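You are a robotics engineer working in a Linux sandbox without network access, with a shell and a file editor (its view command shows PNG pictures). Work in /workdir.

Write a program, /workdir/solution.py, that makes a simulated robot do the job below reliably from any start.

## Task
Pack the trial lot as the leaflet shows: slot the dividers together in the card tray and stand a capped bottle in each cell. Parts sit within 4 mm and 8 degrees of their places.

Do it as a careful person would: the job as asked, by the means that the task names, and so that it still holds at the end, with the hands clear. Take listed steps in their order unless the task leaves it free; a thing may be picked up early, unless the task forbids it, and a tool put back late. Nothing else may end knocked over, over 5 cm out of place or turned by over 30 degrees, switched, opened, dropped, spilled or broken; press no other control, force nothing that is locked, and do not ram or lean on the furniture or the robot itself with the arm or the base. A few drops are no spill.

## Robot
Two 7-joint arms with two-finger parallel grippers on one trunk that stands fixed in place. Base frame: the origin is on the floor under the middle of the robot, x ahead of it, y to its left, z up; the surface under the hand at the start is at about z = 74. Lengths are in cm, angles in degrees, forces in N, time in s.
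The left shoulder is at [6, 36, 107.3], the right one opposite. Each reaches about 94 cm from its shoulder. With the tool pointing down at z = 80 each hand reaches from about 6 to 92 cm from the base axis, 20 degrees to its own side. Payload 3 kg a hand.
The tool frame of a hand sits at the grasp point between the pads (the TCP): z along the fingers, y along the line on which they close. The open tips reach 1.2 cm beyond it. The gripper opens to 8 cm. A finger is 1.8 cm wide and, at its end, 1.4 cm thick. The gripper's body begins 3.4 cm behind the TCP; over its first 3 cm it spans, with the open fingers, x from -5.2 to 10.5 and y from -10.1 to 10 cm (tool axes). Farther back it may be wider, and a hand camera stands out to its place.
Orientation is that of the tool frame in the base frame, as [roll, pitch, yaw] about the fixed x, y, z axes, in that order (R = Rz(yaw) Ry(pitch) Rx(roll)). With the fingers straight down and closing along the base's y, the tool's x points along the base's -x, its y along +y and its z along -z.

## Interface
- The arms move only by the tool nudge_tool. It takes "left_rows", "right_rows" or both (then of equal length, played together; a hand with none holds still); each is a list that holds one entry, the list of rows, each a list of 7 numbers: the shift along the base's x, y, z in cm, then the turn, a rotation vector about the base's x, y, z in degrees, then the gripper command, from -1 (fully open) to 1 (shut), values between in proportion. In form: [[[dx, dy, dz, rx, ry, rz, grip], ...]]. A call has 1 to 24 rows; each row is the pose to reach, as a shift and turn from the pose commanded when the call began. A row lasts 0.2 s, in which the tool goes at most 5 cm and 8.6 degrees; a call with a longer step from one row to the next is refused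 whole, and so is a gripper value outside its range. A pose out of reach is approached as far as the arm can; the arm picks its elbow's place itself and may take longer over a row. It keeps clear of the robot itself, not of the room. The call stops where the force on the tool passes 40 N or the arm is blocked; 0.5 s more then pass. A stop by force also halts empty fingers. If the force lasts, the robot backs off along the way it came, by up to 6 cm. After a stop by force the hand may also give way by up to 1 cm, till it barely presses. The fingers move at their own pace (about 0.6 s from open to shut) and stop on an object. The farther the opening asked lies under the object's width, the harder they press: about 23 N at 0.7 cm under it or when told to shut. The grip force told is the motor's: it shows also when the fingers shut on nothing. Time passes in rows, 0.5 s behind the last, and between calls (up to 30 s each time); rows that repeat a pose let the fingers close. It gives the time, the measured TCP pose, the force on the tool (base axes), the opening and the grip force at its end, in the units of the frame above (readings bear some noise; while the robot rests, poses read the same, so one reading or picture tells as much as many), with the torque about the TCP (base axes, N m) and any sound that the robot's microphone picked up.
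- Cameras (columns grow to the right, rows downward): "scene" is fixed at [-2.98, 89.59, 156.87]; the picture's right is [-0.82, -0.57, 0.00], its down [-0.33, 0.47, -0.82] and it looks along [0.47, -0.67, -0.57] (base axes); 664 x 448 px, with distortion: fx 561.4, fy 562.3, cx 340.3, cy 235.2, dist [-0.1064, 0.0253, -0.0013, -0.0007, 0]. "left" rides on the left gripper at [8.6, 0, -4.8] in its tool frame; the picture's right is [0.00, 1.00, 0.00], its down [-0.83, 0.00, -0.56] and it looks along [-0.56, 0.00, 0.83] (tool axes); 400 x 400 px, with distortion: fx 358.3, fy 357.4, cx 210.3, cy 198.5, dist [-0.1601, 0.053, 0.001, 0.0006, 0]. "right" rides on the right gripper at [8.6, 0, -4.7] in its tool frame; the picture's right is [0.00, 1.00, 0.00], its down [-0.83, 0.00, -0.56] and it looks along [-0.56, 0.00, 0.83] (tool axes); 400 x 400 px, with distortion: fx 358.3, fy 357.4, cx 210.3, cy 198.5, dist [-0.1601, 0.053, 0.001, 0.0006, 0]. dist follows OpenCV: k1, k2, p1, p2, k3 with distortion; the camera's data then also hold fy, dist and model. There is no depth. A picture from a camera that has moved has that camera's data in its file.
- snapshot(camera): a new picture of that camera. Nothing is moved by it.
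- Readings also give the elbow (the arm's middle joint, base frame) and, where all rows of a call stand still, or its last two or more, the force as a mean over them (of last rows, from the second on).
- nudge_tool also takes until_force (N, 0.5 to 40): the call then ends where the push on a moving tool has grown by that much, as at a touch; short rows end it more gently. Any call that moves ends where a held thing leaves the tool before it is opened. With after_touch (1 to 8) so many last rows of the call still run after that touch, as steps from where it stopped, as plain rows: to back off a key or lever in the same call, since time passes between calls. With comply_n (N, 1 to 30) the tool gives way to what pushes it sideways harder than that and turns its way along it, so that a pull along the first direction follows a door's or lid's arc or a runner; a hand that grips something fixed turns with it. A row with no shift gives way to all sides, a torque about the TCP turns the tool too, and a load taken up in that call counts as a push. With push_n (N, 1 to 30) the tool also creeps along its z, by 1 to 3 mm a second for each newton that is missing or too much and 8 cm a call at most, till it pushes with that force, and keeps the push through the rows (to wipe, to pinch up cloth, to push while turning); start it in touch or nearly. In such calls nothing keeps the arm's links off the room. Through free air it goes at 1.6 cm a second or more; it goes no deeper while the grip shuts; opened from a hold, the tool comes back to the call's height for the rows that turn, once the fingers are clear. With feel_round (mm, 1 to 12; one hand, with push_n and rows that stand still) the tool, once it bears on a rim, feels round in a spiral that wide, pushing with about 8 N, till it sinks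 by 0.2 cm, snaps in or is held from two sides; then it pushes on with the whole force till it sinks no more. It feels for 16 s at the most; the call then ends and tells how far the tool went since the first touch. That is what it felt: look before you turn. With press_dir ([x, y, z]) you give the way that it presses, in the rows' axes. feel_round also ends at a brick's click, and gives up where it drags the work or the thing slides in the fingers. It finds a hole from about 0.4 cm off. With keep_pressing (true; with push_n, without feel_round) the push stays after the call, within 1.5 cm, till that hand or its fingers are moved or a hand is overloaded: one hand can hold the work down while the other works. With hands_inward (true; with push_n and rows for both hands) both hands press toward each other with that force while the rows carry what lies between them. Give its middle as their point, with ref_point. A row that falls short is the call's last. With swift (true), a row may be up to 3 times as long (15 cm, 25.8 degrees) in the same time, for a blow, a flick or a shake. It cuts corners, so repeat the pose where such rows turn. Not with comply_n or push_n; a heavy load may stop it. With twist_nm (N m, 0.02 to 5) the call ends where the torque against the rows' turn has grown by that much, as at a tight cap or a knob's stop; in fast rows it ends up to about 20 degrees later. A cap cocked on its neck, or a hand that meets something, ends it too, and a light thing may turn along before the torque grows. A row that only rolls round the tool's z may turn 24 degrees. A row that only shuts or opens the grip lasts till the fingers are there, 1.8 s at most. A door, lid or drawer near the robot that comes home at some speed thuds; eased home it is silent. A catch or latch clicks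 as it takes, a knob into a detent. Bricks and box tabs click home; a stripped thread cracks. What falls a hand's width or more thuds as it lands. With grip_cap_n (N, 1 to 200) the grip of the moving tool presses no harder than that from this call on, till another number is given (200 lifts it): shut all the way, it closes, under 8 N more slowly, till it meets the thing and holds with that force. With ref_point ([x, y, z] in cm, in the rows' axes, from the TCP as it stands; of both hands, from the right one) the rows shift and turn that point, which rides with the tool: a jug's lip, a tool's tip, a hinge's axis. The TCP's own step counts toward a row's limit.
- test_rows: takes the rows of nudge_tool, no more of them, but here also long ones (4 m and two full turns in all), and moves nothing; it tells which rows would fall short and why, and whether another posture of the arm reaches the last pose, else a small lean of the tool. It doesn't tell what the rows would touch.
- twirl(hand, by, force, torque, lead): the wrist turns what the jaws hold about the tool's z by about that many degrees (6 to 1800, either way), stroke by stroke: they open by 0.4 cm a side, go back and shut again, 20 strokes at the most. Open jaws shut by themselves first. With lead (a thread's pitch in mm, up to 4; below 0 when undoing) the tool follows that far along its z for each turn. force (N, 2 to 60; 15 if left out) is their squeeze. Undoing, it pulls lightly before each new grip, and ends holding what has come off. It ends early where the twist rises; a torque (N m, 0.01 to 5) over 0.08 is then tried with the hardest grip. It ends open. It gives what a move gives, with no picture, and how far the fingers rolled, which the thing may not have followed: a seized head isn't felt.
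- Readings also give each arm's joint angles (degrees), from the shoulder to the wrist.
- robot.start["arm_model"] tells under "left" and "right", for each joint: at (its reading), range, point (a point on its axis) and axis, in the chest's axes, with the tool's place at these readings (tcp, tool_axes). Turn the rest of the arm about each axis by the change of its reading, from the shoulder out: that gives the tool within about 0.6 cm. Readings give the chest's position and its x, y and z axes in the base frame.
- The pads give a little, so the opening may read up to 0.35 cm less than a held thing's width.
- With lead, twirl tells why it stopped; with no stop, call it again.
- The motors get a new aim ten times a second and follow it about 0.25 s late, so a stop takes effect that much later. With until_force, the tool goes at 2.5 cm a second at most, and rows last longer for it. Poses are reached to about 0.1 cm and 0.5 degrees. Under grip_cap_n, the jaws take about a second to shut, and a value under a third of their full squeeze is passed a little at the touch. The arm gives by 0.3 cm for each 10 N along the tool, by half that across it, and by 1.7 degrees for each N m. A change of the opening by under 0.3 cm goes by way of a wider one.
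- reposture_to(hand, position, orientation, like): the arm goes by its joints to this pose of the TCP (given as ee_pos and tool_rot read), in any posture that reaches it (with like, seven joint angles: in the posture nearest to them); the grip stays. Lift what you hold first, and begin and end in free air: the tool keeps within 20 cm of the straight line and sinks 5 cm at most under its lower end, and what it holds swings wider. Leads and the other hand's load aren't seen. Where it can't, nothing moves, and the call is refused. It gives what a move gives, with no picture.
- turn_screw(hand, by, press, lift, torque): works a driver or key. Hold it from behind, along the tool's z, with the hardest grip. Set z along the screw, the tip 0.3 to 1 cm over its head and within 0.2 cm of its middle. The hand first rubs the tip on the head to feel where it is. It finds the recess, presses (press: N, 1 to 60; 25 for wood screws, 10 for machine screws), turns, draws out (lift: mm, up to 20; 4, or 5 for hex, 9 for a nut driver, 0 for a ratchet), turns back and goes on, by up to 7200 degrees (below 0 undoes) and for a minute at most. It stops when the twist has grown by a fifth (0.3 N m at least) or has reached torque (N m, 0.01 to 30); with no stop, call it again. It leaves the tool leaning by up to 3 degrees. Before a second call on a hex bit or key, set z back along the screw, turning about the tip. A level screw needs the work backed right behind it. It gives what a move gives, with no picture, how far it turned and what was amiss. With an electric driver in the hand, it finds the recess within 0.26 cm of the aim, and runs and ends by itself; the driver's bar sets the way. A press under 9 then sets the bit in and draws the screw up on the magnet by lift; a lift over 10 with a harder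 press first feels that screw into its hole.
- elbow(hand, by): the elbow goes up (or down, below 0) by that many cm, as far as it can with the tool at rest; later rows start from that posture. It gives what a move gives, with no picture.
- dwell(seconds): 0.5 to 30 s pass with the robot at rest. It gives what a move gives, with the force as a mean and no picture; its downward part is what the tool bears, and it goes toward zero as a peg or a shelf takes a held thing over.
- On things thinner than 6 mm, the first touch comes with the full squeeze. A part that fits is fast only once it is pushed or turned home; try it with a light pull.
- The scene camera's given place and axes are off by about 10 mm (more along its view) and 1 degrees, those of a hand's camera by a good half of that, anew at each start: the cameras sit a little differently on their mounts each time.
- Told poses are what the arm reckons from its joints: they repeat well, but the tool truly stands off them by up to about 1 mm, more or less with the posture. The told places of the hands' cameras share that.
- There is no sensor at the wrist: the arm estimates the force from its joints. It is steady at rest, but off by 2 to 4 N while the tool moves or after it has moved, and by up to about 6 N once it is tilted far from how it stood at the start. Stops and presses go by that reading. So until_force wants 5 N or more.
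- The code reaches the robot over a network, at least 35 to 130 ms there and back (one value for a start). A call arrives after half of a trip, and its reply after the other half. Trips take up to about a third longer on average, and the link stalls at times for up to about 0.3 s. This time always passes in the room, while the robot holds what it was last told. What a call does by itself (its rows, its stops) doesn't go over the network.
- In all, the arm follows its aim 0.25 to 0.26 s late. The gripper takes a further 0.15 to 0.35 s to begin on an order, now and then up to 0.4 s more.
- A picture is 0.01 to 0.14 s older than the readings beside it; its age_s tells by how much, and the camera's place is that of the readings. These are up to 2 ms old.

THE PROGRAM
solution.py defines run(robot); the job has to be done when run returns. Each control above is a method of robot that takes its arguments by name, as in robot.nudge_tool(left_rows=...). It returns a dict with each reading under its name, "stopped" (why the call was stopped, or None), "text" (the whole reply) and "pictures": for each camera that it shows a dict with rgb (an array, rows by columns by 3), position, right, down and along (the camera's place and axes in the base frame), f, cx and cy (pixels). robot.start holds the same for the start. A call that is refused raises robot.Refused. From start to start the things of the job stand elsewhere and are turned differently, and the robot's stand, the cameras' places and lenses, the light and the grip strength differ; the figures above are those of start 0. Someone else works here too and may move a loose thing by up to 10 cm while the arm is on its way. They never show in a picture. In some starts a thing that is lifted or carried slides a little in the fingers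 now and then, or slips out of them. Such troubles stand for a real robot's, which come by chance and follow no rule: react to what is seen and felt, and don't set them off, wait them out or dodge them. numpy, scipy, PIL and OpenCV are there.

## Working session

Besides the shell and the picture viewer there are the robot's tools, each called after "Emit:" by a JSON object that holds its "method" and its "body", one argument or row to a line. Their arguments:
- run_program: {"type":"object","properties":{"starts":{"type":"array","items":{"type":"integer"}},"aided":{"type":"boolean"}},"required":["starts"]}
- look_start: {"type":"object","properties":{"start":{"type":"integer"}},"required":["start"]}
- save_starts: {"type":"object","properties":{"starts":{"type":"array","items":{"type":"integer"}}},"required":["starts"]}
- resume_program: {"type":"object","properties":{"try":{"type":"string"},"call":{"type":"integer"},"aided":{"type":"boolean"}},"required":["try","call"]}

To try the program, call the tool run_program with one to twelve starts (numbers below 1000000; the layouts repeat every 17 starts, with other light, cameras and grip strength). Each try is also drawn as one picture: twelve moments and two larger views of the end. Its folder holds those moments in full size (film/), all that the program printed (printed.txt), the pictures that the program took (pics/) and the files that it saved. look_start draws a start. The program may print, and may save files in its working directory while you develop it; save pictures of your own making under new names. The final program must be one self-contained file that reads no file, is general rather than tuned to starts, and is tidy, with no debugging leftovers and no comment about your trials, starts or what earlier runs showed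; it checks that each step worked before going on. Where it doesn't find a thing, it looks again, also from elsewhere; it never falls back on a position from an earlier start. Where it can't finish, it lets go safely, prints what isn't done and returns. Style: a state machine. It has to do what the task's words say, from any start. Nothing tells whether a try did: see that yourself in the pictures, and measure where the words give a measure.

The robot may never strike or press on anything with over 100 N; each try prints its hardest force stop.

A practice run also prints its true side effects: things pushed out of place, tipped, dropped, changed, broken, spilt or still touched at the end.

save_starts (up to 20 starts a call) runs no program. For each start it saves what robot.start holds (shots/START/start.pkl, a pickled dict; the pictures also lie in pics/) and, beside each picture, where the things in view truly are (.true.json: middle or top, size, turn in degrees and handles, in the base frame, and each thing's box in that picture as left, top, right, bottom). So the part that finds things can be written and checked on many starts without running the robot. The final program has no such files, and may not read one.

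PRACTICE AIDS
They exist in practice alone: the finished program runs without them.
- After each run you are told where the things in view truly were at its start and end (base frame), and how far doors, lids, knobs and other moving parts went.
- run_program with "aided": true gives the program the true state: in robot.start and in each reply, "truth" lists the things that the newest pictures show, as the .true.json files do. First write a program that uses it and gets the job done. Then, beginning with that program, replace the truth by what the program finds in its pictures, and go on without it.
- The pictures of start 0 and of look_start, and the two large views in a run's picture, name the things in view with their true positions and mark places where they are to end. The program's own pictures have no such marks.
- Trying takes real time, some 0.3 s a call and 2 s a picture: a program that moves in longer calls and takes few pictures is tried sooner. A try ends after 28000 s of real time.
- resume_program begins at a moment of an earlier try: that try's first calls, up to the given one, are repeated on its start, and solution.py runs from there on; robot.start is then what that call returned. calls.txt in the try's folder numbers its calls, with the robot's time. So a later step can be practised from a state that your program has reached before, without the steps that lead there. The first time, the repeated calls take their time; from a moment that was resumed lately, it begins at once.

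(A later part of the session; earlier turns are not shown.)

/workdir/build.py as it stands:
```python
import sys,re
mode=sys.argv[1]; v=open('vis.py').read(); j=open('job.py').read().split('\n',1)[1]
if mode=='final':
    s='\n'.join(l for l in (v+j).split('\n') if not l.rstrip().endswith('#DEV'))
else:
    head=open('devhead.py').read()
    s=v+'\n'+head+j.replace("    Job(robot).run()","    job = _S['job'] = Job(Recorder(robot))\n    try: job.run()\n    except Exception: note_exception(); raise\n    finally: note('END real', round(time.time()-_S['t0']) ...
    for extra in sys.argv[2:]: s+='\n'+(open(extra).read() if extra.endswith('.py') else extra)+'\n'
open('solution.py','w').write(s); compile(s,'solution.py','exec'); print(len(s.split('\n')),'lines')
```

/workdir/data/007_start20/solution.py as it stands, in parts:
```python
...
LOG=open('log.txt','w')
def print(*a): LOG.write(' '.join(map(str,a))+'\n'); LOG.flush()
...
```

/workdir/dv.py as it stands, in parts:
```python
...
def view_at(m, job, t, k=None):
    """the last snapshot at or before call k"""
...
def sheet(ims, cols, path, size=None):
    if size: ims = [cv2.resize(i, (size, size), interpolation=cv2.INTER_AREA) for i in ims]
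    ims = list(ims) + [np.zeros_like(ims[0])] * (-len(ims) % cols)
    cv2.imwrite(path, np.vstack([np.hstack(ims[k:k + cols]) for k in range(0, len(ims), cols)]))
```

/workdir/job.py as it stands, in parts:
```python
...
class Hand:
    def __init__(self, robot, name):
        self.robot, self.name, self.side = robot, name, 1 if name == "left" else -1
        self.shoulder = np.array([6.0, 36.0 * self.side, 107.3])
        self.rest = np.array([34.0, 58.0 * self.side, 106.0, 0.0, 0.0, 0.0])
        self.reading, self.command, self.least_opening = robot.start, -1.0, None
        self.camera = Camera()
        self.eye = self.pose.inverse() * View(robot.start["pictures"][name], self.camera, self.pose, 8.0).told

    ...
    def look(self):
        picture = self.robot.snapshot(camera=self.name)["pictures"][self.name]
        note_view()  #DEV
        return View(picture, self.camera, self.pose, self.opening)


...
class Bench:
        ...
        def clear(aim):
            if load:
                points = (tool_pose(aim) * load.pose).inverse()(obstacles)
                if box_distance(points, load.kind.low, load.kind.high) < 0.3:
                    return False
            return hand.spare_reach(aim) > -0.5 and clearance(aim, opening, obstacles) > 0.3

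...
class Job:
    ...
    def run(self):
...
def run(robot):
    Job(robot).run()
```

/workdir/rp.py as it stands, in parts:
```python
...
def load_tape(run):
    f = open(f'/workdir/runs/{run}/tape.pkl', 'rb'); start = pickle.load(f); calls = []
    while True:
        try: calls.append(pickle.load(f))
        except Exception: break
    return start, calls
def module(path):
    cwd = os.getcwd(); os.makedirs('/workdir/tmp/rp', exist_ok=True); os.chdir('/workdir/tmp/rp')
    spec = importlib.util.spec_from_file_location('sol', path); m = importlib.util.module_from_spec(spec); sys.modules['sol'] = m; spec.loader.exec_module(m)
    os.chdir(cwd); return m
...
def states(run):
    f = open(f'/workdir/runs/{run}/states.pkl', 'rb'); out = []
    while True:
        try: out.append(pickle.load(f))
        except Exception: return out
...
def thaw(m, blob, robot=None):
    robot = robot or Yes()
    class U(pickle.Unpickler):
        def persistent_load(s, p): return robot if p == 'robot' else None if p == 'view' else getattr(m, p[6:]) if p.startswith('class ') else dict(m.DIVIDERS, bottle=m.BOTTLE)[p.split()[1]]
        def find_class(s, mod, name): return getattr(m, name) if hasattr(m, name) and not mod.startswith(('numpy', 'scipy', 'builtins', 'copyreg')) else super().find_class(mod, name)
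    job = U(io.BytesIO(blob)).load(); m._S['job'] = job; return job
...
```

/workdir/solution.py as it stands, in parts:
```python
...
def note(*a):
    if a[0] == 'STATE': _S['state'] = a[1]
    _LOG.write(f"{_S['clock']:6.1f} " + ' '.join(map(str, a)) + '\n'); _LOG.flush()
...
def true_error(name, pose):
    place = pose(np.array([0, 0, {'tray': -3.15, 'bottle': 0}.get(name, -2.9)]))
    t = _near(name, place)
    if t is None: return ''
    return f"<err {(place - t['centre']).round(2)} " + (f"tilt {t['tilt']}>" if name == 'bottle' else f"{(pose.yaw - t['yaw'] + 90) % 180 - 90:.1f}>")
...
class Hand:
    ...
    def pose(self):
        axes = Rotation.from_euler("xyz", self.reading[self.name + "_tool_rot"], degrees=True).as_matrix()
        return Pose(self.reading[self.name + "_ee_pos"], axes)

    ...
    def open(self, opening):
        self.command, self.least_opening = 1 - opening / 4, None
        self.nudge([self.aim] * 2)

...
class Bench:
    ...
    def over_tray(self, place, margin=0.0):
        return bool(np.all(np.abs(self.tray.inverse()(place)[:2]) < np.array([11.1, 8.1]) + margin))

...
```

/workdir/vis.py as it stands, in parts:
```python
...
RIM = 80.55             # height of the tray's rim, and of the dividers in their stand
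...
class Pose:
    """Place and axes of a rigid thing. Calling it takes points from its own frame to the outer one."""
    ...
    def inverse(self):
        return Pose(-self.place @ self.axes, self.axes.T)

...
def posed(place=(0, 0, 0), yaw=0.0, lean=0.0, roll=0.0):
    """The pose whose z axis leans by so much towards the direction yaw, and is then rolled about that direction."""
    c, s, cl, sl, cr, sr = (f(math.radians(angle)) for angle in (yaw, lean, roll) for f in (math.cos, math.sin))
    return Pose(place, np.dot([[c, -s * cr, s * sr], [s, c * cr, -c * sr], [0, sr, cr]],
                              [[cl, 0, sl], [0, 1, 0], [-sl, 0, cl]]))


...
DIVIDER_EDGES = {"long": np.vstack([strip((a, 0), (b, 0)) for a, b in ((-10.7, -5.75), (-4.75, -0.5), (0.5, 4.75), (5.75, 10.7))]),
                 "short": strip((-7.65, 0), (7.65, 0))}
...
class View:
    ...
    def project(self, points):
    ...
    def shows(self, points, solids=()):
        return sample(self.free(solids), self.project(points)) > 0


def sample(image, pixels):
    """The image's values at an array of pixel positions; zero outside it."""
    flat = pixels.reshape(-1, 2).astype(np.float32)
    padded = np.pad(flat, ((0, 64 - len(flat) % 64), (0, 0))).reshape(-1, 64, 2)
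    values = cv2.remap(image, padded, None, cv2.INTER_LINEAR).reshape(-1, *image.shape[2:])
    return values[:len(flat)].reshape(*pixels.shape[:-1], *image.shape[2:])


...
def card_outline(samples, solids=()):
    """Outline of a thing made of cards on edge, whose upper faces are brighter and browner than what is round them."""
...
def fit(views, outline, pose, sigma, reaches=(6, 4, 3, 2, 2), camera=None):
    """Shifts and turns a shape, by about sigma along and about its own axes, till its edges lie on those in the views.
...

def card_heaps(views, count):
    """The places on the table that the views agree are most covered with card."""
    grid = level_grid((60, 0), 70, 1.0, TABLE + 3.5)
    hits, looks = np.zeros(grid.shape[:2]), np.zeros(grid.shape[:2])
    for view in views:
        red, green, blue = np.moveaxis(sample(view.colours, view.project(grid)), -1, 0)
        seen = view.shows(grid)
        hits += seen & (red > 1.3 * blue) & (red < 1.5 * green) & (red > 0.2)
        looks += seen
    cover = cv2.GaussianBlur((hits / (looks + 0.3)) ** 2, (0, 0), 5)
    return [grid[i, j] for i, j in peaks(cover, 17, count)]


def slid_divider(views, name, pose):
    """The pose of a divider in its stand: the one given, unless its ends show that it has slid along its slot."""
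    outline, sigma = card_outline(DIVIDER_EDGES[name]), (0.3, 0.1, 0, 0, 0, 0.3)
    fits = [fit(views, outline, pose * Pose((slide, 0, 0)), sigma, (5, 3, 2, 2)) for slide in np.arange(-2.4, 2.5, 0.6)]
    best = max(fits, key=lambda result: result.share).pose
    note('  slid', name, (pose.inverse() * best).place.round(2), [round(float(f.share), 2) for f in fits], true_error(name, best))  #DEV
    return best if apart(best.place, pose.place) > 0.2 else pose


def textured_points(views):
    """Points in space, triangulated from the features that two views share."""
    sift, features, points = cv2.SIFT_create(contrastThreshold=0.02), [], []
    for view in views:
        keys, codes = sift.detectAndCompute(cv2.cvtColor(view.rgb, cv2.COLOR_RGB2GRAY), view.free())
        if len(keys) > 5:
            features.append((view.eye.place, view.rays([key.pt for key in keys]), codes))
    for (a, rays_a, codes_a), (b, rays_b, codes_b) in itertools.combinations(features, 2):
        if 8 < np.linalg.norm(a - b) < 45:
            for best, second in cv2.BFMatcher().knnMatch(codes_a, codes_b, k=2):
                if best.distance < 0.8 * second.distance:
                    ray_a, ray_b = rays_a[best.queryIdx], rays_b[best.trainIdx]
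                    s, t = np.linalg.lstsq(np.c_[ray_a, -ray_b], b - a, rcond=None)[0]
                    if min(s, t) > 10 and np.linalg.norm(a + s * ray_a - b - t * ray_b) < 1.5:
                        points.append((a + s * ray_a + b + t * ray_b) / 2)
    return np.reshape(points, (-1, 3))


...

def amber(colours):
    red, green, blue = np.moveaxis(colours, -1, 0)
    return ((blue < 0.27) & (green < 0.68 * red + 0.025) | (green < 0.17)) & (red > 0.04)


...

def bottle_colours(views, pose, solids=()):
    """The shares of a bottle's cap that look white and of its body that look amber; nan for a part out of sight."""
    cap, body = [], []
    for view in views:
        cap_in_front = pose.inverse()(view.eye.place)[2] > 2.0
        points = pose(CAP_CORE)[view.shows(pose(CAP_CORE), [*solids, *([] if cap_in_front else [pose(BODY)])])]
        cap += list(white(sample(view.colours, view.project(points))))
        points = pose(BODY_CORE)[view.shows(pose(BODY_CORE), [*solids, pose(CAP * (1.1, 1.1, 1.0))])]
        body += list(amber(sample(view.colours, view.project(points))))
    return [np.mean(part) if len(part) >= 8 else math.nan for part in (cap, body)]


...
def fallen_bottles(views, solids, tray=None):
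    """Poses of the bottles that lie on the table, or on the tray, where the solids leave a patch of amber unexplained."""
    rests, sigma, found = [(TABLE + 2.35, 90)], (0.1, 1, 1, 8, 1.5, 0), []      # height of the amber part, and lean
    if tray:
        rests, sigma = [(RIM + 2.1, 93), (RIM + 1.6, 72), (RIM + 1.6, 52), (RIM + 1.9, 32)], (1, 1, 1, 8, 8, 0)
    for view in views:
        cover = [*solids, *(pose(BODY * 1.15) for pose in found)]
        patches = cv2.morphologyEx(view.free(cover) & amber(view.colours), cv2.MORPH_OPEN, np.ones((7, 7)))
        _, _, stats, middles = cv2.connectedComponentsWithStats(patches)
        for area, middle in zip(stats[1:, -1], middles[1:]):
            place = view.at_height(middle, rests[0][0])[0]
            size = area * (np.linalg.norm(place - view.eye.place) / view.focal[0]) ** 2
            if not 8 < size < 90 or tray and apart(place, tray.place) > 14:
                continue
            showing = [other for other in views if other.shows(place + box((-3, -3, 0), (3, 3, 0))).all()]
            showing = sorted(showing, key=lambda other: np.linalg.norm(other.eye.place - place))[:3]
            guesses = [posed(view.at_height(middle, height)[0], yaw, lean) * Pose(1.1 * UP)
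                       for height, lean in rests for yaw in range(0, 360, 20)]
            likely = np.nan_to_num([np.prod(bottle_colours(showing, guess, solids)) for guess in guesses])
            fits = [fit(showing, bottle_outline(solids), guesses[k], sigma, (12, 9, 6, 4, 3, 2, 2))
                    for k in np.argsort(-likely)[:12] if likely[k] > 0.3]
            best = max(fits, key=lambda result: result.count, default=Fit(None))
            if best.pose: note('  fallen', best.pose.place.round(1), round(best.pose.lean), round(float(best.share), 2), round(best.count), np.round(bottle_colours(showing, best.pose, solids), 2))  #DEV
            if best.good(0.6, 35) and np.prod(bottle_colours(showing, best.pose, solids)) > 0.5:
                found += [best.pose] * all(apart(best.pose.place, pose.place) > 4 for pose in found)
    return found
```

```bash
cd /workdir && awk '$1>=225 && $1<=440' runs/015_start5/log.txt | grep -v 'pic \|as much as' | cut -c1-200 | grep -v 'STATE \(lift\|grasp\|approach\|carry\|lower\|release\)'; echo ......; awk '$1>=940' runs/015_start5/log.txt | grep -v 'pic \|as much as\|sitting\|sight\|hold\|gripped\|entry\|fit_tray' | grep -v 'STATE \(lift\|grasp\|approach\|carry\|lower\|release\|choose\|draw\)' | cut -c1-220 | head -70
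```

```text
 230.2   sight [0.92, 0.92] False [-0.13 -0.08  0.  ] 0.0 <err [-0.17 -0.03 -0.02] -0.5>
 232.0   sight [0.78, 0.78] False [ 0.03 -0.01  0.  ] 0.0 <err [-0.15 -0.04 -0.02] -0.6>
 236.6   gripped 0.27 [ 0.01  0.   -0.03  0.3  -0.1  -0.1 ]
 243.0   pads 1.0 [ 0.   -0.03  0.  ]
 243.0 fit_tray 0.87 475 [ 0.01 -0.01] 0.11 <err [-0.18 -0.01 -0.  ] 0.4>
 243.0 INJECT offset (-0.8, 0, 0)
 245.0   entry [ 0.06  0.06  7.99  0.21 -0.2  -0.1 ] <err [-0.11  0.01 -0.06] -0.4>
 252.8   lowered 4.18 [ 0.1  -0.    4.03  0.11 -0.1   0.  ]
 255.2 SETBACK put_back a part does not go into its place
 255.2 STATE put_back
 260.3   entry [ 0.03 -0.04  7.98 -0.5  -0.4  -0.2 ] <err [ 0.15 -0.38 -0.14] -0.0>
 268.1   lowered 0.23 [ 0.07  0.04  0.07  0.2  -0.5   0.4 ]
 277.4 stand 0.8 0.64 [67.79 35.49 80.54] -59.7
 277.4 stand 0.83 0.64 [67.79 35.49 80.54] -59.7
 277.4 STATE check_tray
 283.6 fit_tray 0.93 1222 [-0.19 -0.  ] 0.02 <err [-0.09  0.1  -0.  ] 0.4>
 283.6   sitting [0.1, 0.1, 0.1] 17 [0.02 0.33 1.95] 0.1 0.1 <true [0.4  5.2  0.05] tilt 0>
 283.6   sitting [0.09, 0.09, 0.09] 15 [-0.    0.15  1.6 ] 0.0 0.3 <true [ 0.86 10.43  0.05] tilt 0>
 283.6   sitting [0.27, 0.27, 0.28] 32 [0.19 0.22 1.42] 0.0 0.0 <true [ 8.97 -7.69 -0.5 ] tilt 4>
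 283.6   sitting [0.19, 0.21, 0.2] 25 [-0.24  0.13  0.87] 0.0 0.0 <true [ 9.43 -2.46 -0.5 ] tilt 4>
 283.6   sitting [0.22, 0.25, 0.23] 29 [-0.18  0.08  0.76] 0.0 0.0 <true [ 9.89  2.77 -0.5 ] tilt 4>
 283.6   sitting [0.29, 0.29, 0.31] 37 [0.33 0.14 0.94] 0.0 0.0 <true [10.35  8.   -0.5 ] tilt 4>
 283.6   sitting [0.29, 0.26, 0.27] 34 [ 0.43 -0.46  0.41] 0.0 0.0 <true [14.21 -8.15 -0.5 ] tilt 4>
 283.6   sitting [0.17, 0.26, 0.26] 31 [ 0.5  -0.41  0.94] 0.0 0.0 <true [14.67 -2.92 -0.5 ] tilt 4>
 283.6   sitting [0.18, 0.22, 0.22] 26 [-0.13 -0.35  1.74] 0.0 0.0 <true [15.13  2.32 -0.5 ] tilt 4>
 283.6   sitting [0.29, 0.32, 0.31] 38 [ 0.2  -0.44  0.6 ] 0.0 0.0 <true [ -8.41 -14.65  -0.6 ] tilt 0>
 283.6   sitting [0.23, 0.23, 0.24] 29 [ 0.15 -0.19  1.55] 0.0 0.0 <true [-13.55 -12.8   -0.6 ] tilt 0>
 283.6   sitting [0.23, 0.23, 0.25] 30 [ 0.44 -0.18  1.51] 0.0 0.0 <true [-13.09  -7.57  -0.6 ] tilt 0>
 283.6   sitting [0.11, 0.12, 0.13] 15 [ 0.01 -0.16  1.45] 0.0 0.0 <true [-12.63  -2.34  -0.6 ] tilt 0>
 283.6   sitting [0.26, 0.26, 0.25] 31 [0.01 0.13 0.1 ] 0.0 0.0 <true [-12.17   2.89  -0.6 ] tilt 0>
 283.6   fallen [36.1  6.2 76.4] 90 0.26 28 [1. 1.]
 283.6   watch [] loose 12 packed 0
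 283.6 STATE draw_near
 283.6 STATE choose
 283.6 PLAN 3 left short seat [ 0.   0.  -0.9] [67.3, 36.4, 79.7, -60.8, -0.0, 0.0] [58.7, 5.9, 79.4, -184.6, -0.0, 0.0]
 290.0   sight [0.91, 0.91] False [-0.08 -0.05  0.  ] 0.0 <err [-0.68  0.96 -0.02] 0.1>
 291.9   sight [0.93, 0.93] False [0.01 0.01 0.  ] 0.0 <err [-0.67  0.97 -0.02] 0.1>
 296.5   gripped 0.27 [-0.01  0.01  0.02  0.13  0.   -0.  ]
 304.6   pads 1.0 [-0.    0.03  0.  ]
 304.6 fit_tray 0.97 519 [-0.05 -0.01] 0.03 <err [-0.09  0.05 -0.  ] 0.4>
 306.3   entry [-0.01 -0.01  8.04 -0.34  0.1  -0.2 ] <err [ 1.01 -0.16 -0.01] 0.1>
 311.9   lowered 3.9 [ 0.07 -0.02  3.75 -0.14 -0.2   0.2 ]
 314.3 SETBACK put_back a part does not go into its place
 314.3 STATE put_back
 321.0   entry [-0.06 -0.02  7.99 -0.17  0.1   0.2 ] <err [-0.84  1.35 -0.53] -0.1>
 330.3   lowered 0.58 [ 0.25 -0.15  0.35  0.03  0.2   0.2 ]
 339.6 stand 0.81 0.63 [66.81 37.16 80.53] -60.7
 339.6 stand 0.81 0.63 [66.81 37.16 80.53] -60.7
 339.6 STATE check_tray
 345.8 fit_tray 0.95 1246 [-0.13 -0.07] 0.1 <err [-0.08  0.11 -0.  ] 0.5>
 345.8   sitting [0.04, 0.1, 0.1] 16 [0.03 0.35 1.98] 0.1 -0.1 <true [0.4  5.2  0.05] tilt 1>
 345.8   sitting [0.03, 0.09, 0.1] 16 [0.02 0.1  1.95] 0.1 -0.0 <true [ 0.86 10.43  0.05] tilt 1>
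 345.8   sitting [0.27, 0.28, 0.3] 35 [0.17 0.24 1.45] 0.0 0.0 <true [ 9.07 -7.79 -0.5 ] tilt 4>
 345.8   sitting [0.19, 0.21, 0.3] 36 [0.46 0.3  1.61] 0.0 0.0 <true [ 9.53 -2.56 -0.5 ] tilt 4>
 345.8   sitting [0.21, 0.21, 0.22] 27 [0.07 0.22 1.31] 0.0 0.0 <true [ 9.99  2.67 -0.5 ] tilt 4>
 345.8   sitting [0.28, 0.29, 0.31] 37 [0.32 0.14 0.96] 0.0 0.0 <true [10.45  7.9  -0.5 ] tilt 4>
 345.8   sitting [0.27, 0.28, 0.3] 36 [ 0.12 -0.4   1.7 ] 0.0 0.0 <true [14.31 -8.25 -0.5 ] tilt 4>
 345.8   sitting [0.18, 0.19, 0.25] 31 [ 0.47 -0.4   1.74] 0.0 0.0 <true [14.77 -3.02 -0.5 ] tilt 4>
 345.8   sitting [0.19, 0.21, 0.18] 25 [ 0.03 -0.51  0.8 ] 0.0 0.0 <true [15.23  2.22 -0.5 ] tilt 4>
 345.8   sitting [0.3, 0.3, 0.3] 36 [ 0.39 -0.45  1.13] 0.0 0.0 <true [ -8.31 -14.75  -0.6 ] tilt 0>
 345.8   sitting [0.23, 0.23, 0.25] 30 [ 0.14 -0.17  1.56] 0.0 0.0 <true [-13.45 -12.9   -0.6 ] tilt 0>
 345.8   sitting [0.12, 0.25, 0.24] 30 [ 0.54 -0.03  0.89] 0.0 0.0 <true [-12.99  -7.67  -0.6 ] tilt 0>
 345.8   sitting [0.12, 0.13, 0.12] 16 [0.09 0.   0.75] 0.0 0.0 <true [-12.53  -2.44  -0.6 ] tilt 0>
 345.8   sitting [0.25, 0.25, 0.26] 31 [ 0.31 -0.06  1.02] 0.0 0.0 <true [-12.07   2.79  -0.6 ] tilt 0>
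 345.8   fallen [35.5  7.9 76.2] 90 0.23 28 [1.   0.75]
 345.8   watch [] loose 12 packed 0
 345.8 STATE draw_near
 345.8 STATE choose
 345.8 PLAN 3 left short seat [ 0.   0.  -0.4] [64.1, 34.6, 80.2, -60.5, 15.0, 0.0] [58.6, 6.0, 79.9, -4.5, 15.0, 0.0]
 352.1   sight [0.88, 0.88] False [0.07 0.04 0.  ] 0.0 <err [ 0.25 -0.65 -0.02] 0.2>
 354.1   sight [0.84, 0.84] False [-0.01 -0.01  0.  ] 0.0 <err [ 0.24 -0.66 -0.02] 0.2>
 358.3   gripped 0.27 [ 0.02  0.02  0.01  0.26 -0.3   0.29]
 364.5   pads 1.0 [-0.   -0.03  0.  ]
 364.5 fit_tray 0.96 528 [-0.08  0.01] -0.09 <err [-0.1   0.03 -0.  ] 0.5>
 366.3   entry [-0.    0.02  8.06  0.02  0.    0.1 ] <err [ 0.7  -0.03 -0.09] -0.5>
 373.0   lowered 3.95 [ 0.02  0.04  3.8   0.39 -0.2   0.19]
 375.4 SETBACK put_back a part does not go into its place
 375.4 STATE put_back
 380.5   entry [-0.   -0.06  8.04 -0.12  0.1  -0.19] <err [ 0.64 -1.21 -0.38] 0.1>
 390.5   lowered 1.05 [ 0.06  0.03  0.9  -0.02 -0.1   0.19]
 399.6 stand 0.73 0.73 [68.26 34.86 80.6 ] -60.0
 399.6   slid short [-0.    0.02  0.  ] [0.79, 0.83, 0.86, 0.9, 0.99, 0.9, 0.86, 0.83, 0.79] <err [-0.15  0.07  0.  ] -0.2>
 399.6   slid short [-2.4  -0.03  0.  ] [0.63, 0.58, 0.55, 0.51, 0.48, 0.43, 0.41, 0.38, 0.37] <err [ 0.53 -0.97  0.  ] 0.0>
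 399.6 STATE check_tray
 406.0 fit_tray 0.94 1239 [ 0.17 -0.03] 0.75 <err [-0.16  0.1  -0.  ] 0.2>
 406.0   sitting [0.07, 0.07, 0.1] 16 [-0.    0.41  1.97] 0.0 0.1 <true [0.3  5.2  0.05] tilt 0>
 406.0   sitting [0.03, 0.09, 0.09] 15 [0.   0.15 1.96] 0.0 -0.0 <true [ 0.67 10.44  0.05] tilt 0>
 406.0   sitting [0.29, 0.29, 0.3] 35 [0.18 0.19 1.4 ] 0.0 0.0 <true [ 9.4  -7.99 -0.5 ] tilt 4>
 406.0   sitting [0.22, 0.21, 0.31] 37 [0.46 0.23 1.45] 0.0 0.0 <true [ 9.77 -2.75 -0.5 ] tilt 4>
 406.0   sitting [0.19, 0.22, 0.21] 26 [0.07 0.14 0.94] 0.0 0.0 <true [10.14  2.49 -0.5 ] tilt 4>
 406.0   sitting [0.3, 0.32, 0.33] 39 [0.31 0.06 0.87] 0.0 0.0 <true [10.5   7.72 -0.5 ] tilt 4>
 406.0   sitting [0.14, 0.15, 0.28] 34 [ 0.1  -0.43  1.78] 0.0 0.0 <true [14.65 -8.36 -0.5 ] tilt 4>
 406.0   sitting [0.17, 0.24, 0.25] 30 [ 0.44 -0.4   1.86] 0.0 0.0 <true [15.02 -3.12 -0.5 ] tilt 4>
 406.0   sitting [0.21, 0.2, 0.19] 25 [-0.02 -0.56 -0.02] 0.0 0.0 <true [15.38  2.12 -0.5 ] tilt 4>
 406.0   sitting [0.32, 0.3, 0.21] 38 [ 0.02 -0.52  0.09] 0.0 0.0 <true [ -8.25 -14.84  -0.6 ] tilt 0>
 406.0   sitting [0.24, 0.24, 0.25] 30 [ 0.15 -0.21  1.53] 0.0 0.0 <true [-13.1  -12.92  -0.6 ] tilt 0>
 406.0   sitting [0.11, 0.24, 0.24] 29 [ 0.49 -0.21  1.5 ] 0.0 0.0 <true [-12.74  -7.69  -0.6 ] tilt 0>
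 406.0   sitting [0.11, 0.11, 0.13] 15 [ 0.02 -0.19  1.41] 0.0 0.0 <true [-12.37  -2.45  -0.6 ] tilt 0>
 406.0   sitting [0.24, 0.25, 0.26] 31 [ 0.34 -0.1   0.96] 0.0 0.0 <true [-12.     2.79  -0.6 ] tilt 0>
 406.0   fallen [36.   6.3 76.4] 90 0.28 30 [1. 1.]
 406.0   watch [] loose 12 packed 0
 406.0 STATE draw_near
 406.0 STATE choose
 406.0 PLAN 3 left short seat [ 0.   0.  -0.4] [68.4, 34.7, 80.2, -59.1, 15.0, 0.0] [58.3, 6.1, 79.9, -183.8, 15.0, 0.0]
 412.5   sight [0.98, 0.98] False [-0.01 -0.01  0.  ] 0.0 <err [-0.18  0.05  0.  ] -0.2>
 414.4   sight [0.95, 0.95] False [ 0.   -0.02  0.  ] 0.0 <err [-0.18  0.02  0.  ] -0.2>
 418.8   gripped 0.24 [-0.01  0.01  0.06 -0.15 -0.2  -0.1 ]
 426.6   pads 1.0 [0.   0.02 0.  ]
 426.6 fit_tray 0.97 529 [-0.07  0.01] -0.02 <err [-0.18  0.03 -0.  ] 0.2>
 428.4   entry [-0.08  0.02  7.96 -0.09  0.    0.  ] <err [-0.06 -0.06  0.01] 0.1>
 433.6   lowered 0.2 [ 0.01 -0.08  0.03 -0.09 -0.1   0.  ]
 437.1 STATE check_seat
 439.1 fit_tray 0.99 1098 [-0.  -0.1] 0.03 <err [-0.08  0.02 -0.  ] 0.2>
 439.1   sitting [0.96, 0.95, 0.45] 158 [-0.07 -0.03  0.11] 0.2 0.0 <true [0.1  0.   0.05] tilt 0>
 439.1 STATE choose
 439.1 INJECT tray [-2.9  5.8  0. ] 11
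 439.1 PLAN 4 left short seat [ 0.   0.  -0.9] [63.9, 35.1, 79.7, -59.0, -0.0, 0.0] [56.2, 6.7, 79.4, 7.5, -0.0, 0.0]
......
 942.2 INJECT drop [ 4.8 -1.2  0. ] [0.7 0.7 0. ]
 942.2 SETBACK find_lost parts keep slipping from the fingers
 942.2 STATE find_lost
 956.9   watch [] loose 2 packed 9
 956.9 STATE check_tray
 969.8   watch [] loose 2 packed 9
 979.5   tray top []
 979.5 STATE search_again
1019.8   watch [] loose 2 packed 9
1019.8 STATE check_tray
1031.9   watch [] loose 2 packed 9
1041.4   tray top []
1047.8 PLAN 14 right bottle seat [0.  0.  3.7] [44.3, -25.3, 82.0, 41.4, -0.1, -0.1] [53.3, 9.1, 82.7, 41.4, -0.0, 0.0]
1071.5   lowered 5.35 [ 0.04  0.01  5.2   0.12 -0.46 -0.2 ]
1080.4   lowered 5.34 [-0.02  0.02  5.19  0.2  -0.42 -0.1 ]
1089.5   lowered 5.32 [ 0.02  0.08  5.17  0.14 -0.45 -0.2 ]
1098.1   lowered 5.4 [-0.02  0.06  5.25  0.05 -0.48  0.3 ]
1106.8   lowered 5.35 [ 0.03  0.07  5.2  -0.39 -0.48  0.2 ]
1115.7   lowered 5.37 [ 0.05  0.03  5.22  0.07 -0.38 -0.2 ]
1117.5 SETBACK put_back a part does not go into its place
1117.5 STATE put_back
1128.9   lowered 0.41 [ 0.07  0.06  0.25 -0.    0.08  0.03]
1132.3 STATE check_tray
1143.2   watch [] loose 2 packed 9
1152.9   tray top []
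1152.9 PLAN 14 left bottle seat [0.  0.  3.7] [49.7, -16.6, 82.1, -71.1, -0.2, 0.0] [53.4, 9.1, 82.7, -48.6, -0.0, 0.0]
1173.7     TEXT left [ 53.9   8.8  93.2 -48.4  -0.6   2.8] [-0.4, -1.6, 4.2] 4.02 ['stops so far: 1, the hardest at 53 N', 'stopped in row 3 (left hand): the force on the tool passed its limit at 53 N (the readings are f
1173.7 Traceback (most recent call last):
  File "solution.py", line 1273, in run
    state = state()
  File "solution.py", line 1740, in lower
    return _lower(self)
  File "solution.py", line 1527, in lower
    hand.move(shifted(place, 8.0 * UP), step=2.0)
    ~~~~~~~~~^^^^^^^^^^^^^^^^^^^^^^^^^^^^^^^^^^^^
  File "solution.py", line 665, in move
    if self.nudge(part + part[-1:] * 2, **options):
       ~~~~~~~~~~^^^^^^^^^^^^^^^^^^^^^^^^^^^^^^^^^
  File "solution.py", line 657, in nudge
    raise Blocked
<run_path>.Blocked
1173.7 SETBACK back_off the arm keeps being blocked
1173.7 STATE back_off
1173.7 STATE put_back
1177.0     TEXT left [ 49.6 -16.7  93.4 -71.3   0.6   0.1] [-0.1, 0.0, -0.9] 4.02 ['stops so far: 1, the hardest at 53 N']
1178.4     TEXT left [ 49.6 -16.7  90.  -71.3   0.6   0. ] [0.4, -0.7, 0.8] 4.02 ['stops so far: 1, the hardest at 53 N']
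1184.8   lowered 0.32 [ 0.02 -0.06  0.17  0.23  0.04  0.13]
1186.3     TEXT left [ 49.7 -16.8  82.1 -70.9   0.8   0.3] [0.3, -1.0, 3.7] 6.24 ['stops so far: 1, the hardest at 53 N']
1188.3     TEXT left [ 49.6 -16.8  93.5 -70.9   0.8   0.3] [0.0, -2.1, -0.9] 6.24 ['stops so far: 1, the hardest at 53 N']
1188.3 STATE check_tray
1191.3     TEXT left [ 59.5   3.2 106.6 -70.8  22.    0.1] [0.4, -1.5, -2.3] 6.24 ['stops so far: 1, the hardest at 53 N']
1194.3     TEXT left [  54.5    2.2  106.5 -110.9   22.1   -0.1] [0.3, -0.2, -0.4] 6.24 ['stops so far: 1, the hardest at 53 N']
1194.3   fallen [35.5  7.9 76.3] 90 0.27 32 [0.83 0.75]
1194.3   watch [] loose 2 packed 9
1197.6     TEXT left [ 58.5   3.9 114.6 -89.7  21.7   0. ] [2.4, -0.8, -1.6] 6.24 ['stops so far: 1, the hardest at 53 N']
1200.5     TEXT left [  54.     4.4  114.5 -129.6   22.3   -0.2] [0.5, -1.3, -0.6] 6.24 ['stops so far: 1, the hardest at 53 N']
1204.6     TEXT left [ 59.2   9.  114.4 -49.5  11.6   0.2] [-0.8, -1.4, -0.2] 6.24 ['stops so far: 1, the hardest at 53 N']
1204.6   tray top []
1210.6     TEXT left [ 34.   58.  106.   -0.3   0.3  -0. ] [-1.1, -1.8, -0.2] 6.24 ['stops so far: 1, the hardest at 53 N']
1210.6 PLAN 14 right bottle seat [0.  0.  3.7] [44.1, -25.2, 82.0, 41.3, -0.1, -0.0] [53.4, 9.2, 82.7, 131.3, -0.0, 0.0]
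1211.8     TEXT right [ 34.  -58.  106.    0.    0.2  -0. ] [-1.0, -0.6, 1.9] 6.21 ['stops so far: 1, the hardest at 53 N']
1215.2     TEXT right [ 44.1 -25.2  92.1  41.    0.2  -0.1] [0.1, -0.2, 1.1] 6.21 ['stops so far: 1, the hardest at 53 N']
1217.0     TEXT right [ 44.3 -25.3  86.1  41.5   0.1  -0.1] [-0.5, -0.6, 2.1] 6.21 ['stops so far: 1, the hardest at 53 N']
1220.2     TEXT right [ 44.2 -25.4  82.   41.5  -0.    0.4] [-0.6, 0.1, 1.3] 6.21 ['stops so far: 1, the hardest at 53 N']
1221.8     TEXT right [ 44.2 -25.4  82.   41.5   0.1   0.4] [-0.6, 0.0, 1.1] 4.02 ['stops so far: 1, the hardest at 53 N']
1224.4     TEXT right [ 44.2 -25.3  93.5  41.5  -0.    0.4] [-0.9, -0.4, 0.6] 4.02 ['stops so far: 1, the hardest at 53 N']
1228.5     TEXT right [ 53.3   9.2  93.5 131.1   0.2  -0.2] [-1.3, -1.6, -0.8] 4.02 ['stops so far: 1, the hardest at 53 N']
1230.1     TEXT right [ 53.4   9.   90.6 131.    0.7  -0.1] [0.0, 0.7, -0.1] 4.02 ['stops so far: 1, the hardest at 53 N']
1232.8   lowered 7.49 [ 0.    0.06  7.34 -0.03  0.35 -0.3 ]
1234.4     TEXT right [ 53.4   9.   93.5 131.    0.6   0.2] [-0.5, -1.6, 1.5] 4.02 ['stops so far: 1, the hardest at 53 N']
```

```bash
cd /workdir && cat > tmp/pics.py <<'EOF'
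"""python3 tmp/pics.py OUT RUN:CLOCK[:n] ...  -> sheet of the n last snapshots up to that clock"""
import sys; sys.path.insert(0,'/workdir')
import rp, dv, cv2, numpy as np
ims=[]; cache={}
for a in sys.argv[2:]:
    run,clock,*n=a.split(':'); n=int(n[0]) if n else 1
    if run not in cache:
        cache.clear(); start,calls=rp.load_tape(run); t=0; S=[]
        for c in calls:
            if isinstance(c[2],dict): t=c[2].get('clock',t)
            if c[0]=='snapshot': S.append((t,c[2]['pictures'][c[1]['camera']]['rgb']))
        cache[run]=S; del calls
    for t,rgb in [s for s in cache[run] if s[0]<=float(clock)+0.06][-n:]:
        im=np.ascontiguousarray(rgb[...,::-1]); cv2.putText(im,f'{run[4:]} {t:.0f}',(5,18),0,0.55,(0,255,255),2); ims.append(im)
dv.sheet(ims,min(4,len(ims)),sys.argv[1])
EOF
python3 tmp/pics.py tmp/a.png 015_start5:277.4:2 015_start5:399.6:2 015_start5:979.5:3 015_start5:1066 015_start8:611.8:3 015_start8:709
```

```text
(no output)
```

View /workdir/tmp/a.png

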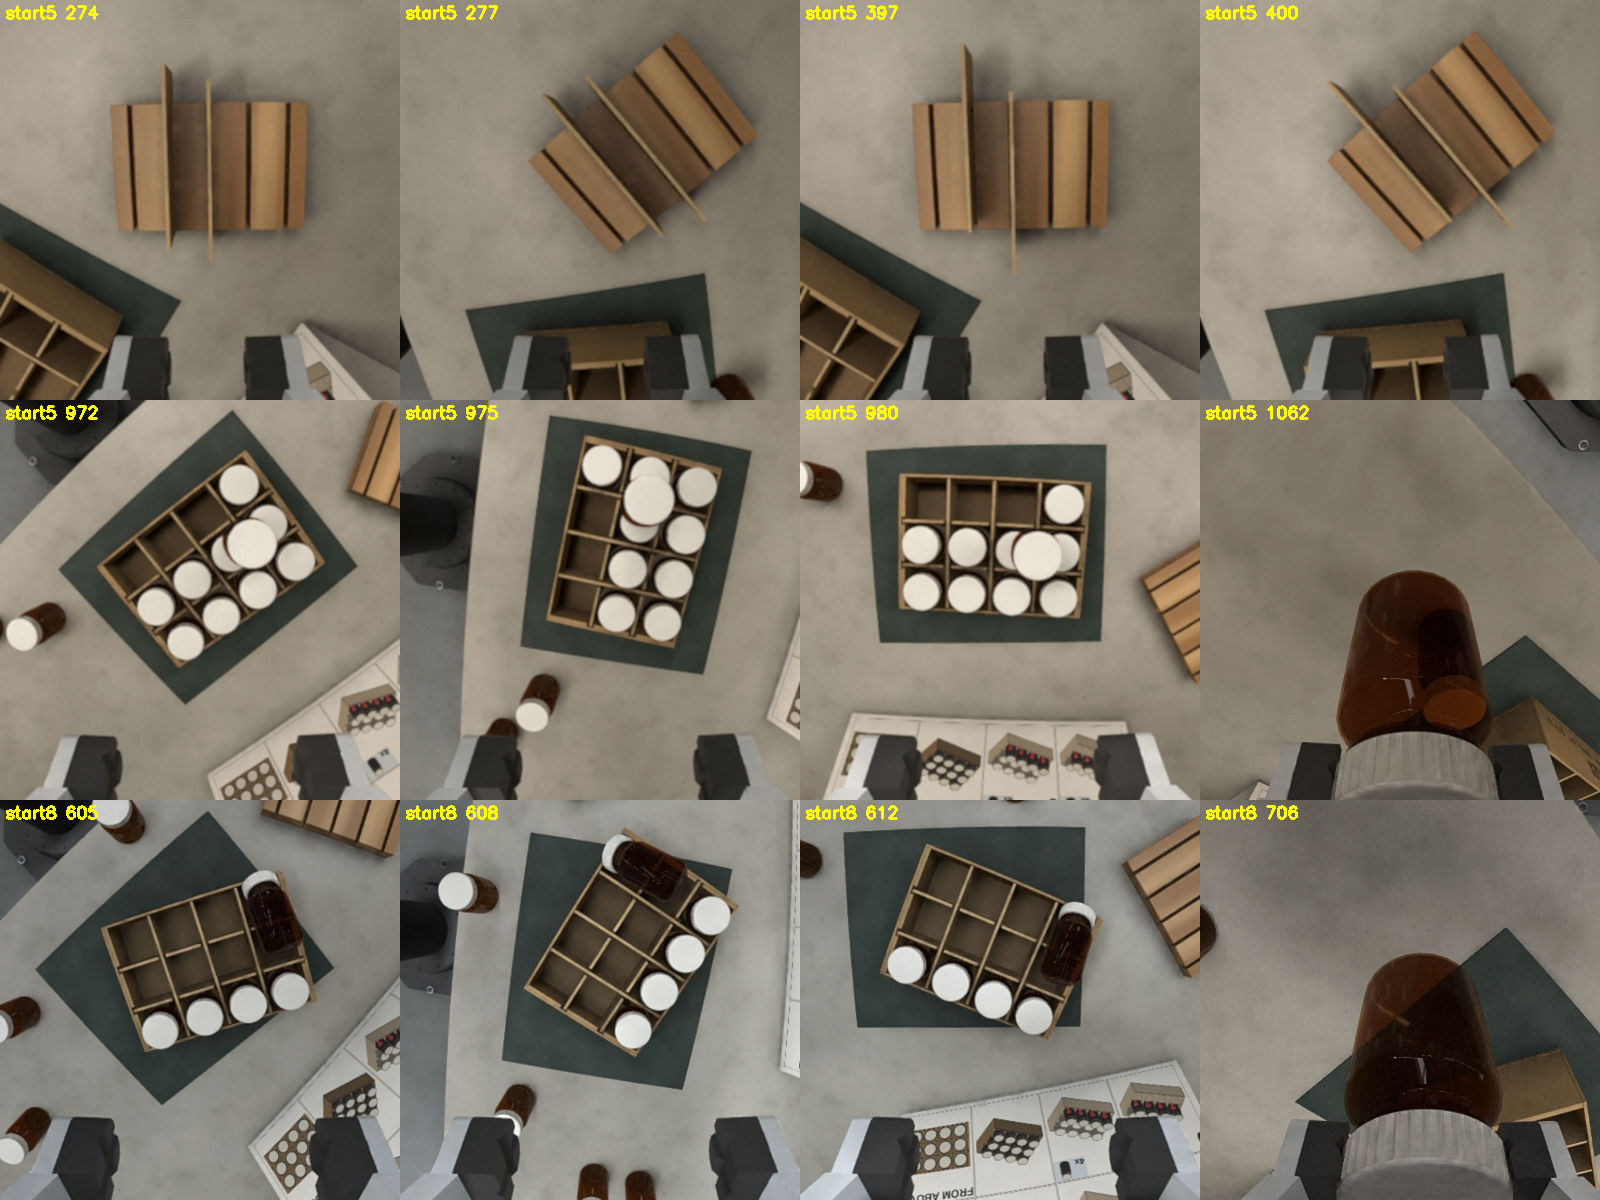

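```bash
cd /workdir && python3 - <<'EOF'
s=open('vis.py').read()
old=s[s.index('def slid_divider'):s.index('def textured_points')]
new='''def slid_divider(views, name, pose):
    """The pose of a divider in its stand: the one given, unless its ends show that it has slid along its slot."""
    half, slides = DIVIDER_EDGES[name][:, 0, 0].max(), np.arange(-60, 61) * 0.05
    lines = pose([[(x, y, 0) for x in np.arange(-half - 3, half + 3.01, 0.05)] for y in (-0.08, 0, 0.08)])
    card = [brown(sample(view.colours, view.project(lines))).any(axis=0) | ~view.shows(lines[1]) for view in views]
    covered = np.convolve(np.all(card, axis=0), np.ones(lines.shape[1] - len(slides) + 1), "valid")
    slide = np.mean(slides[covered >= covered.max() - 1])
    note('  slid', name, round(float(slide), 2), int(np.sum(covered >= covered.max() - 1)), round(covered.max() * 0.025 / half, 2), true_error(name, pose * Pose((slide, 0, 0))))  #DEV
    return pose * Pose((slide, 0, 0)) if abs(slide) > 0.25 else pose


'''
s=s.replace(old,new)
old=s[s.index('def amber(colours):'):s.index('def bottle_colours')]
s=s.replace(old,'')
s=s.replace('def card_heaps(views, count):','''def brown(colours):
    red, green, blue = np.moveaxis(colours, -1, 0)
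    return (red > 1.3 * blue) & (red < 1.5 * green) & (red > 0.2)


'''+old+'def card_heaps(views, count):')
s=s.replace('''        red, green, blue = np.moveaxis(sample(view.colours, view.project(grid)), -1, 0)
        seen = view.shows(grid)
        hits += seen & (red > 1.3 * blue) & (red < 1.5 * green) & (red > 0.2)
''','''        seen = view.shows(grid)
        hits += seen & brown(sample(view.colours, view.project(grid)))
''')
s=s.replace("rests, sigma = [(RIM + 2.1, 93), (RIM + 1.6, 72), (RIM + 1.6, 52), (RIM + 1.9, 32)], (1, 1, 1, 8, 8, 0)",
 "rests = [(RIM + rise, lean) for rise, lean in ((2.1, 92), (2.3, 112), (1.6, 72), (1.6, 52), (1.9, 32))]\n        sigma = (1, 1, 1, 8, 8, 0)")
open('vis.py','w').write(s)
EOF
python3 build.py dev
cat > tmp/slide_eval.py <<'EOF'
import sys,glob,re; sys.path.insert(0,'/workdir')
import rp, dv, numpy as np
m=rp.module('/workdir/solution.py'); LOG=[]; m.note=lambda *a: LOG.append(a); rng=np.random.default_rng(0); E=[]
for d in sorted(glob.glob('/workdir/runs/01[345]_start*')):
    run=d.split('/')[-1]; start,calls=rp.load_tape(run); S=rp.states(run); job=rp.thaw(m,S[-1][3])
    snaps=[i for i,c in enumerate(calls) if c[0]=='snapshot']; pic=0; done=set()
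    class T: pass
    t=T(); t.calls=calls
    for l in open(d+'/log.txt'):
        w=l.split()
        if len(w)>2 and w[1]=='pic': pic=int(w[2])
        if len(w)>5 and w[1]=='stand' and pic not in done and float(w[2])>0.55:
            done.add(pic); idx=snaps[pic-2:pic]; views=[dv.view_at(m,job,t,i+1) for i in idx]
            truth=[c[2]['truth'] for c in calls[:idx[-1]+1] if isinstance(c[2],dict) and c[2].get('truth')][-1]
            for q in truth:
                if 'divider' in q['name'] and q['centre'][2]>77.6 and not job.bench.over_tray(q['centre']):
                    name=q['name'].split()[0]; true=m.posed(np.array(q['centre'])+(0,0,2.9),q['yaw'])
                    p=m.fit(views,m.card_outline(m.DIVIDER_EDGES[name]),true,(0,0.3,0,0,0,1)).pose*m.Pose((rng.uniform(-1.5,1.5),rng.uniform(-.05,.05),0))
                    m.slid_divider(views,name,p); a=LOG[-1]; e=true.inverse()(p((a[2],0,0)))[0]; E.append(e)
                    if abs(e)>0.3 or a[3]>12: print(run,w[0],name,round(e,2),a[3],a[4])
E=np.abs(E); print(len(E),np.percentile(E,[50,90,99,100]))
EOF
python3 tmp/slide_eval.py
```

```text
1704 lines
013_start2 120.7 short 0.11 15 0.96
013_start2 120.7 short 0.16 16 0.96
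013_start3 127.5 short 0.13 13 0.97
013_start6 128.5 short 0.06 16 0.95
013_start6 128.5 short 0.04 14 0.95
013_start6 128.5 long -0.02 14 0.98
013_start6 128.5 long -0.01 13 0.96
013_start8 123.9 short 0.05 14 0.97
013_start9 121.1 short 0.25 23 0.94
014_start10 126.5 short 0.04 13 0.97
014_start11 124.1 long -0.03 14 0.98
014_start11 124.1 long 0.02 13 0.96
014_start12 124.7 short 0.18 14 0.94
014_start13 123.7 short 0.08 16 0.96
014_start13 123.7 short 0.02 13 0.97
014_start13 123.7 long -0.06 13 0.96
014_start16 122.8 short 0.18 19 0.95
014_start16 122.8 short 0.1 16 0.96
014_start16 122.8 long 0.07 14 0.98
014_start4 125.2 short 0.17 29 0.92
014_start4 125.2 long -0.07 15 0.97
014_start5 126.3 short 0.17 22 0.94
014_start5 126.3 short 0.02 13 0.97
014_start5 126.3 long -0.02 13 0.98
014_start6 128.1 short 0.05 14 0.97
014_start6 128.1 short 0.11 14 0.95
014_start6 128.1 long -0.02 14 0.98
014_start7 122.1 short 0.73 44 0.85
014_start8 123.0 short 0.22 21 0.94
014_start9 121.1 short -0.0 13 0.97
015_start1 128.2 short 0.2 18 0.95
015_start1 128.2 short 0.31 28 0.92
015_start1 128.2 long -0.0 15 0.96
015_start12 125.9 short 0.13 13 0.97
015_start12 371.0 short -1.3 50 1.0
015_start16 123.9 short 0.06 14 0.97
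015_start16 123.9 short 0.1 14 0.97
015_start16 123.9 long 0.06 13 0.96
015_start16 300.6 short -0.09 17 0.96
015_start5 126.9 short 0.25 26 0.92
015_start5 126.9 short 0.02 13 0.97
015_start5 277.4 short -0.19 15 0.92
015_start5 339.6 short -0.63 36 0.89
015_start5 399.6 short -0.19 15 0.89
015_start6 128.7 short 0.02 15 0.96
015_start6 128.7 short 0.09 15 0.96
015_start6 128.7 long -0.0 13 0.98
015_start6 223.3 short -0.08 16 0.96
015_start6 223.3 short -0.1 14 0.97
015_start6 334.5 short -0.08 15 0.96
015_start7 122.9 short 0.09 15 0.96
015_start7 122.9 short 0.05 13 0.97
015_start8 123.8 short 0.17 19 0.95
015_start8 140.4 short -1.59 60 1.0
015_start8 140.4 short -2.16 86 1.0
015_start8 140.4 long -1.44 54 0.98
015_start8 140.4 long -0.8 32 0.94
015_start9 121.5 short 0.23 24 0.92
015_start9 279.5 short -0.1 14 0.97
199 [0.05653041 0.1665892  1.4431457  2.16211854]
```

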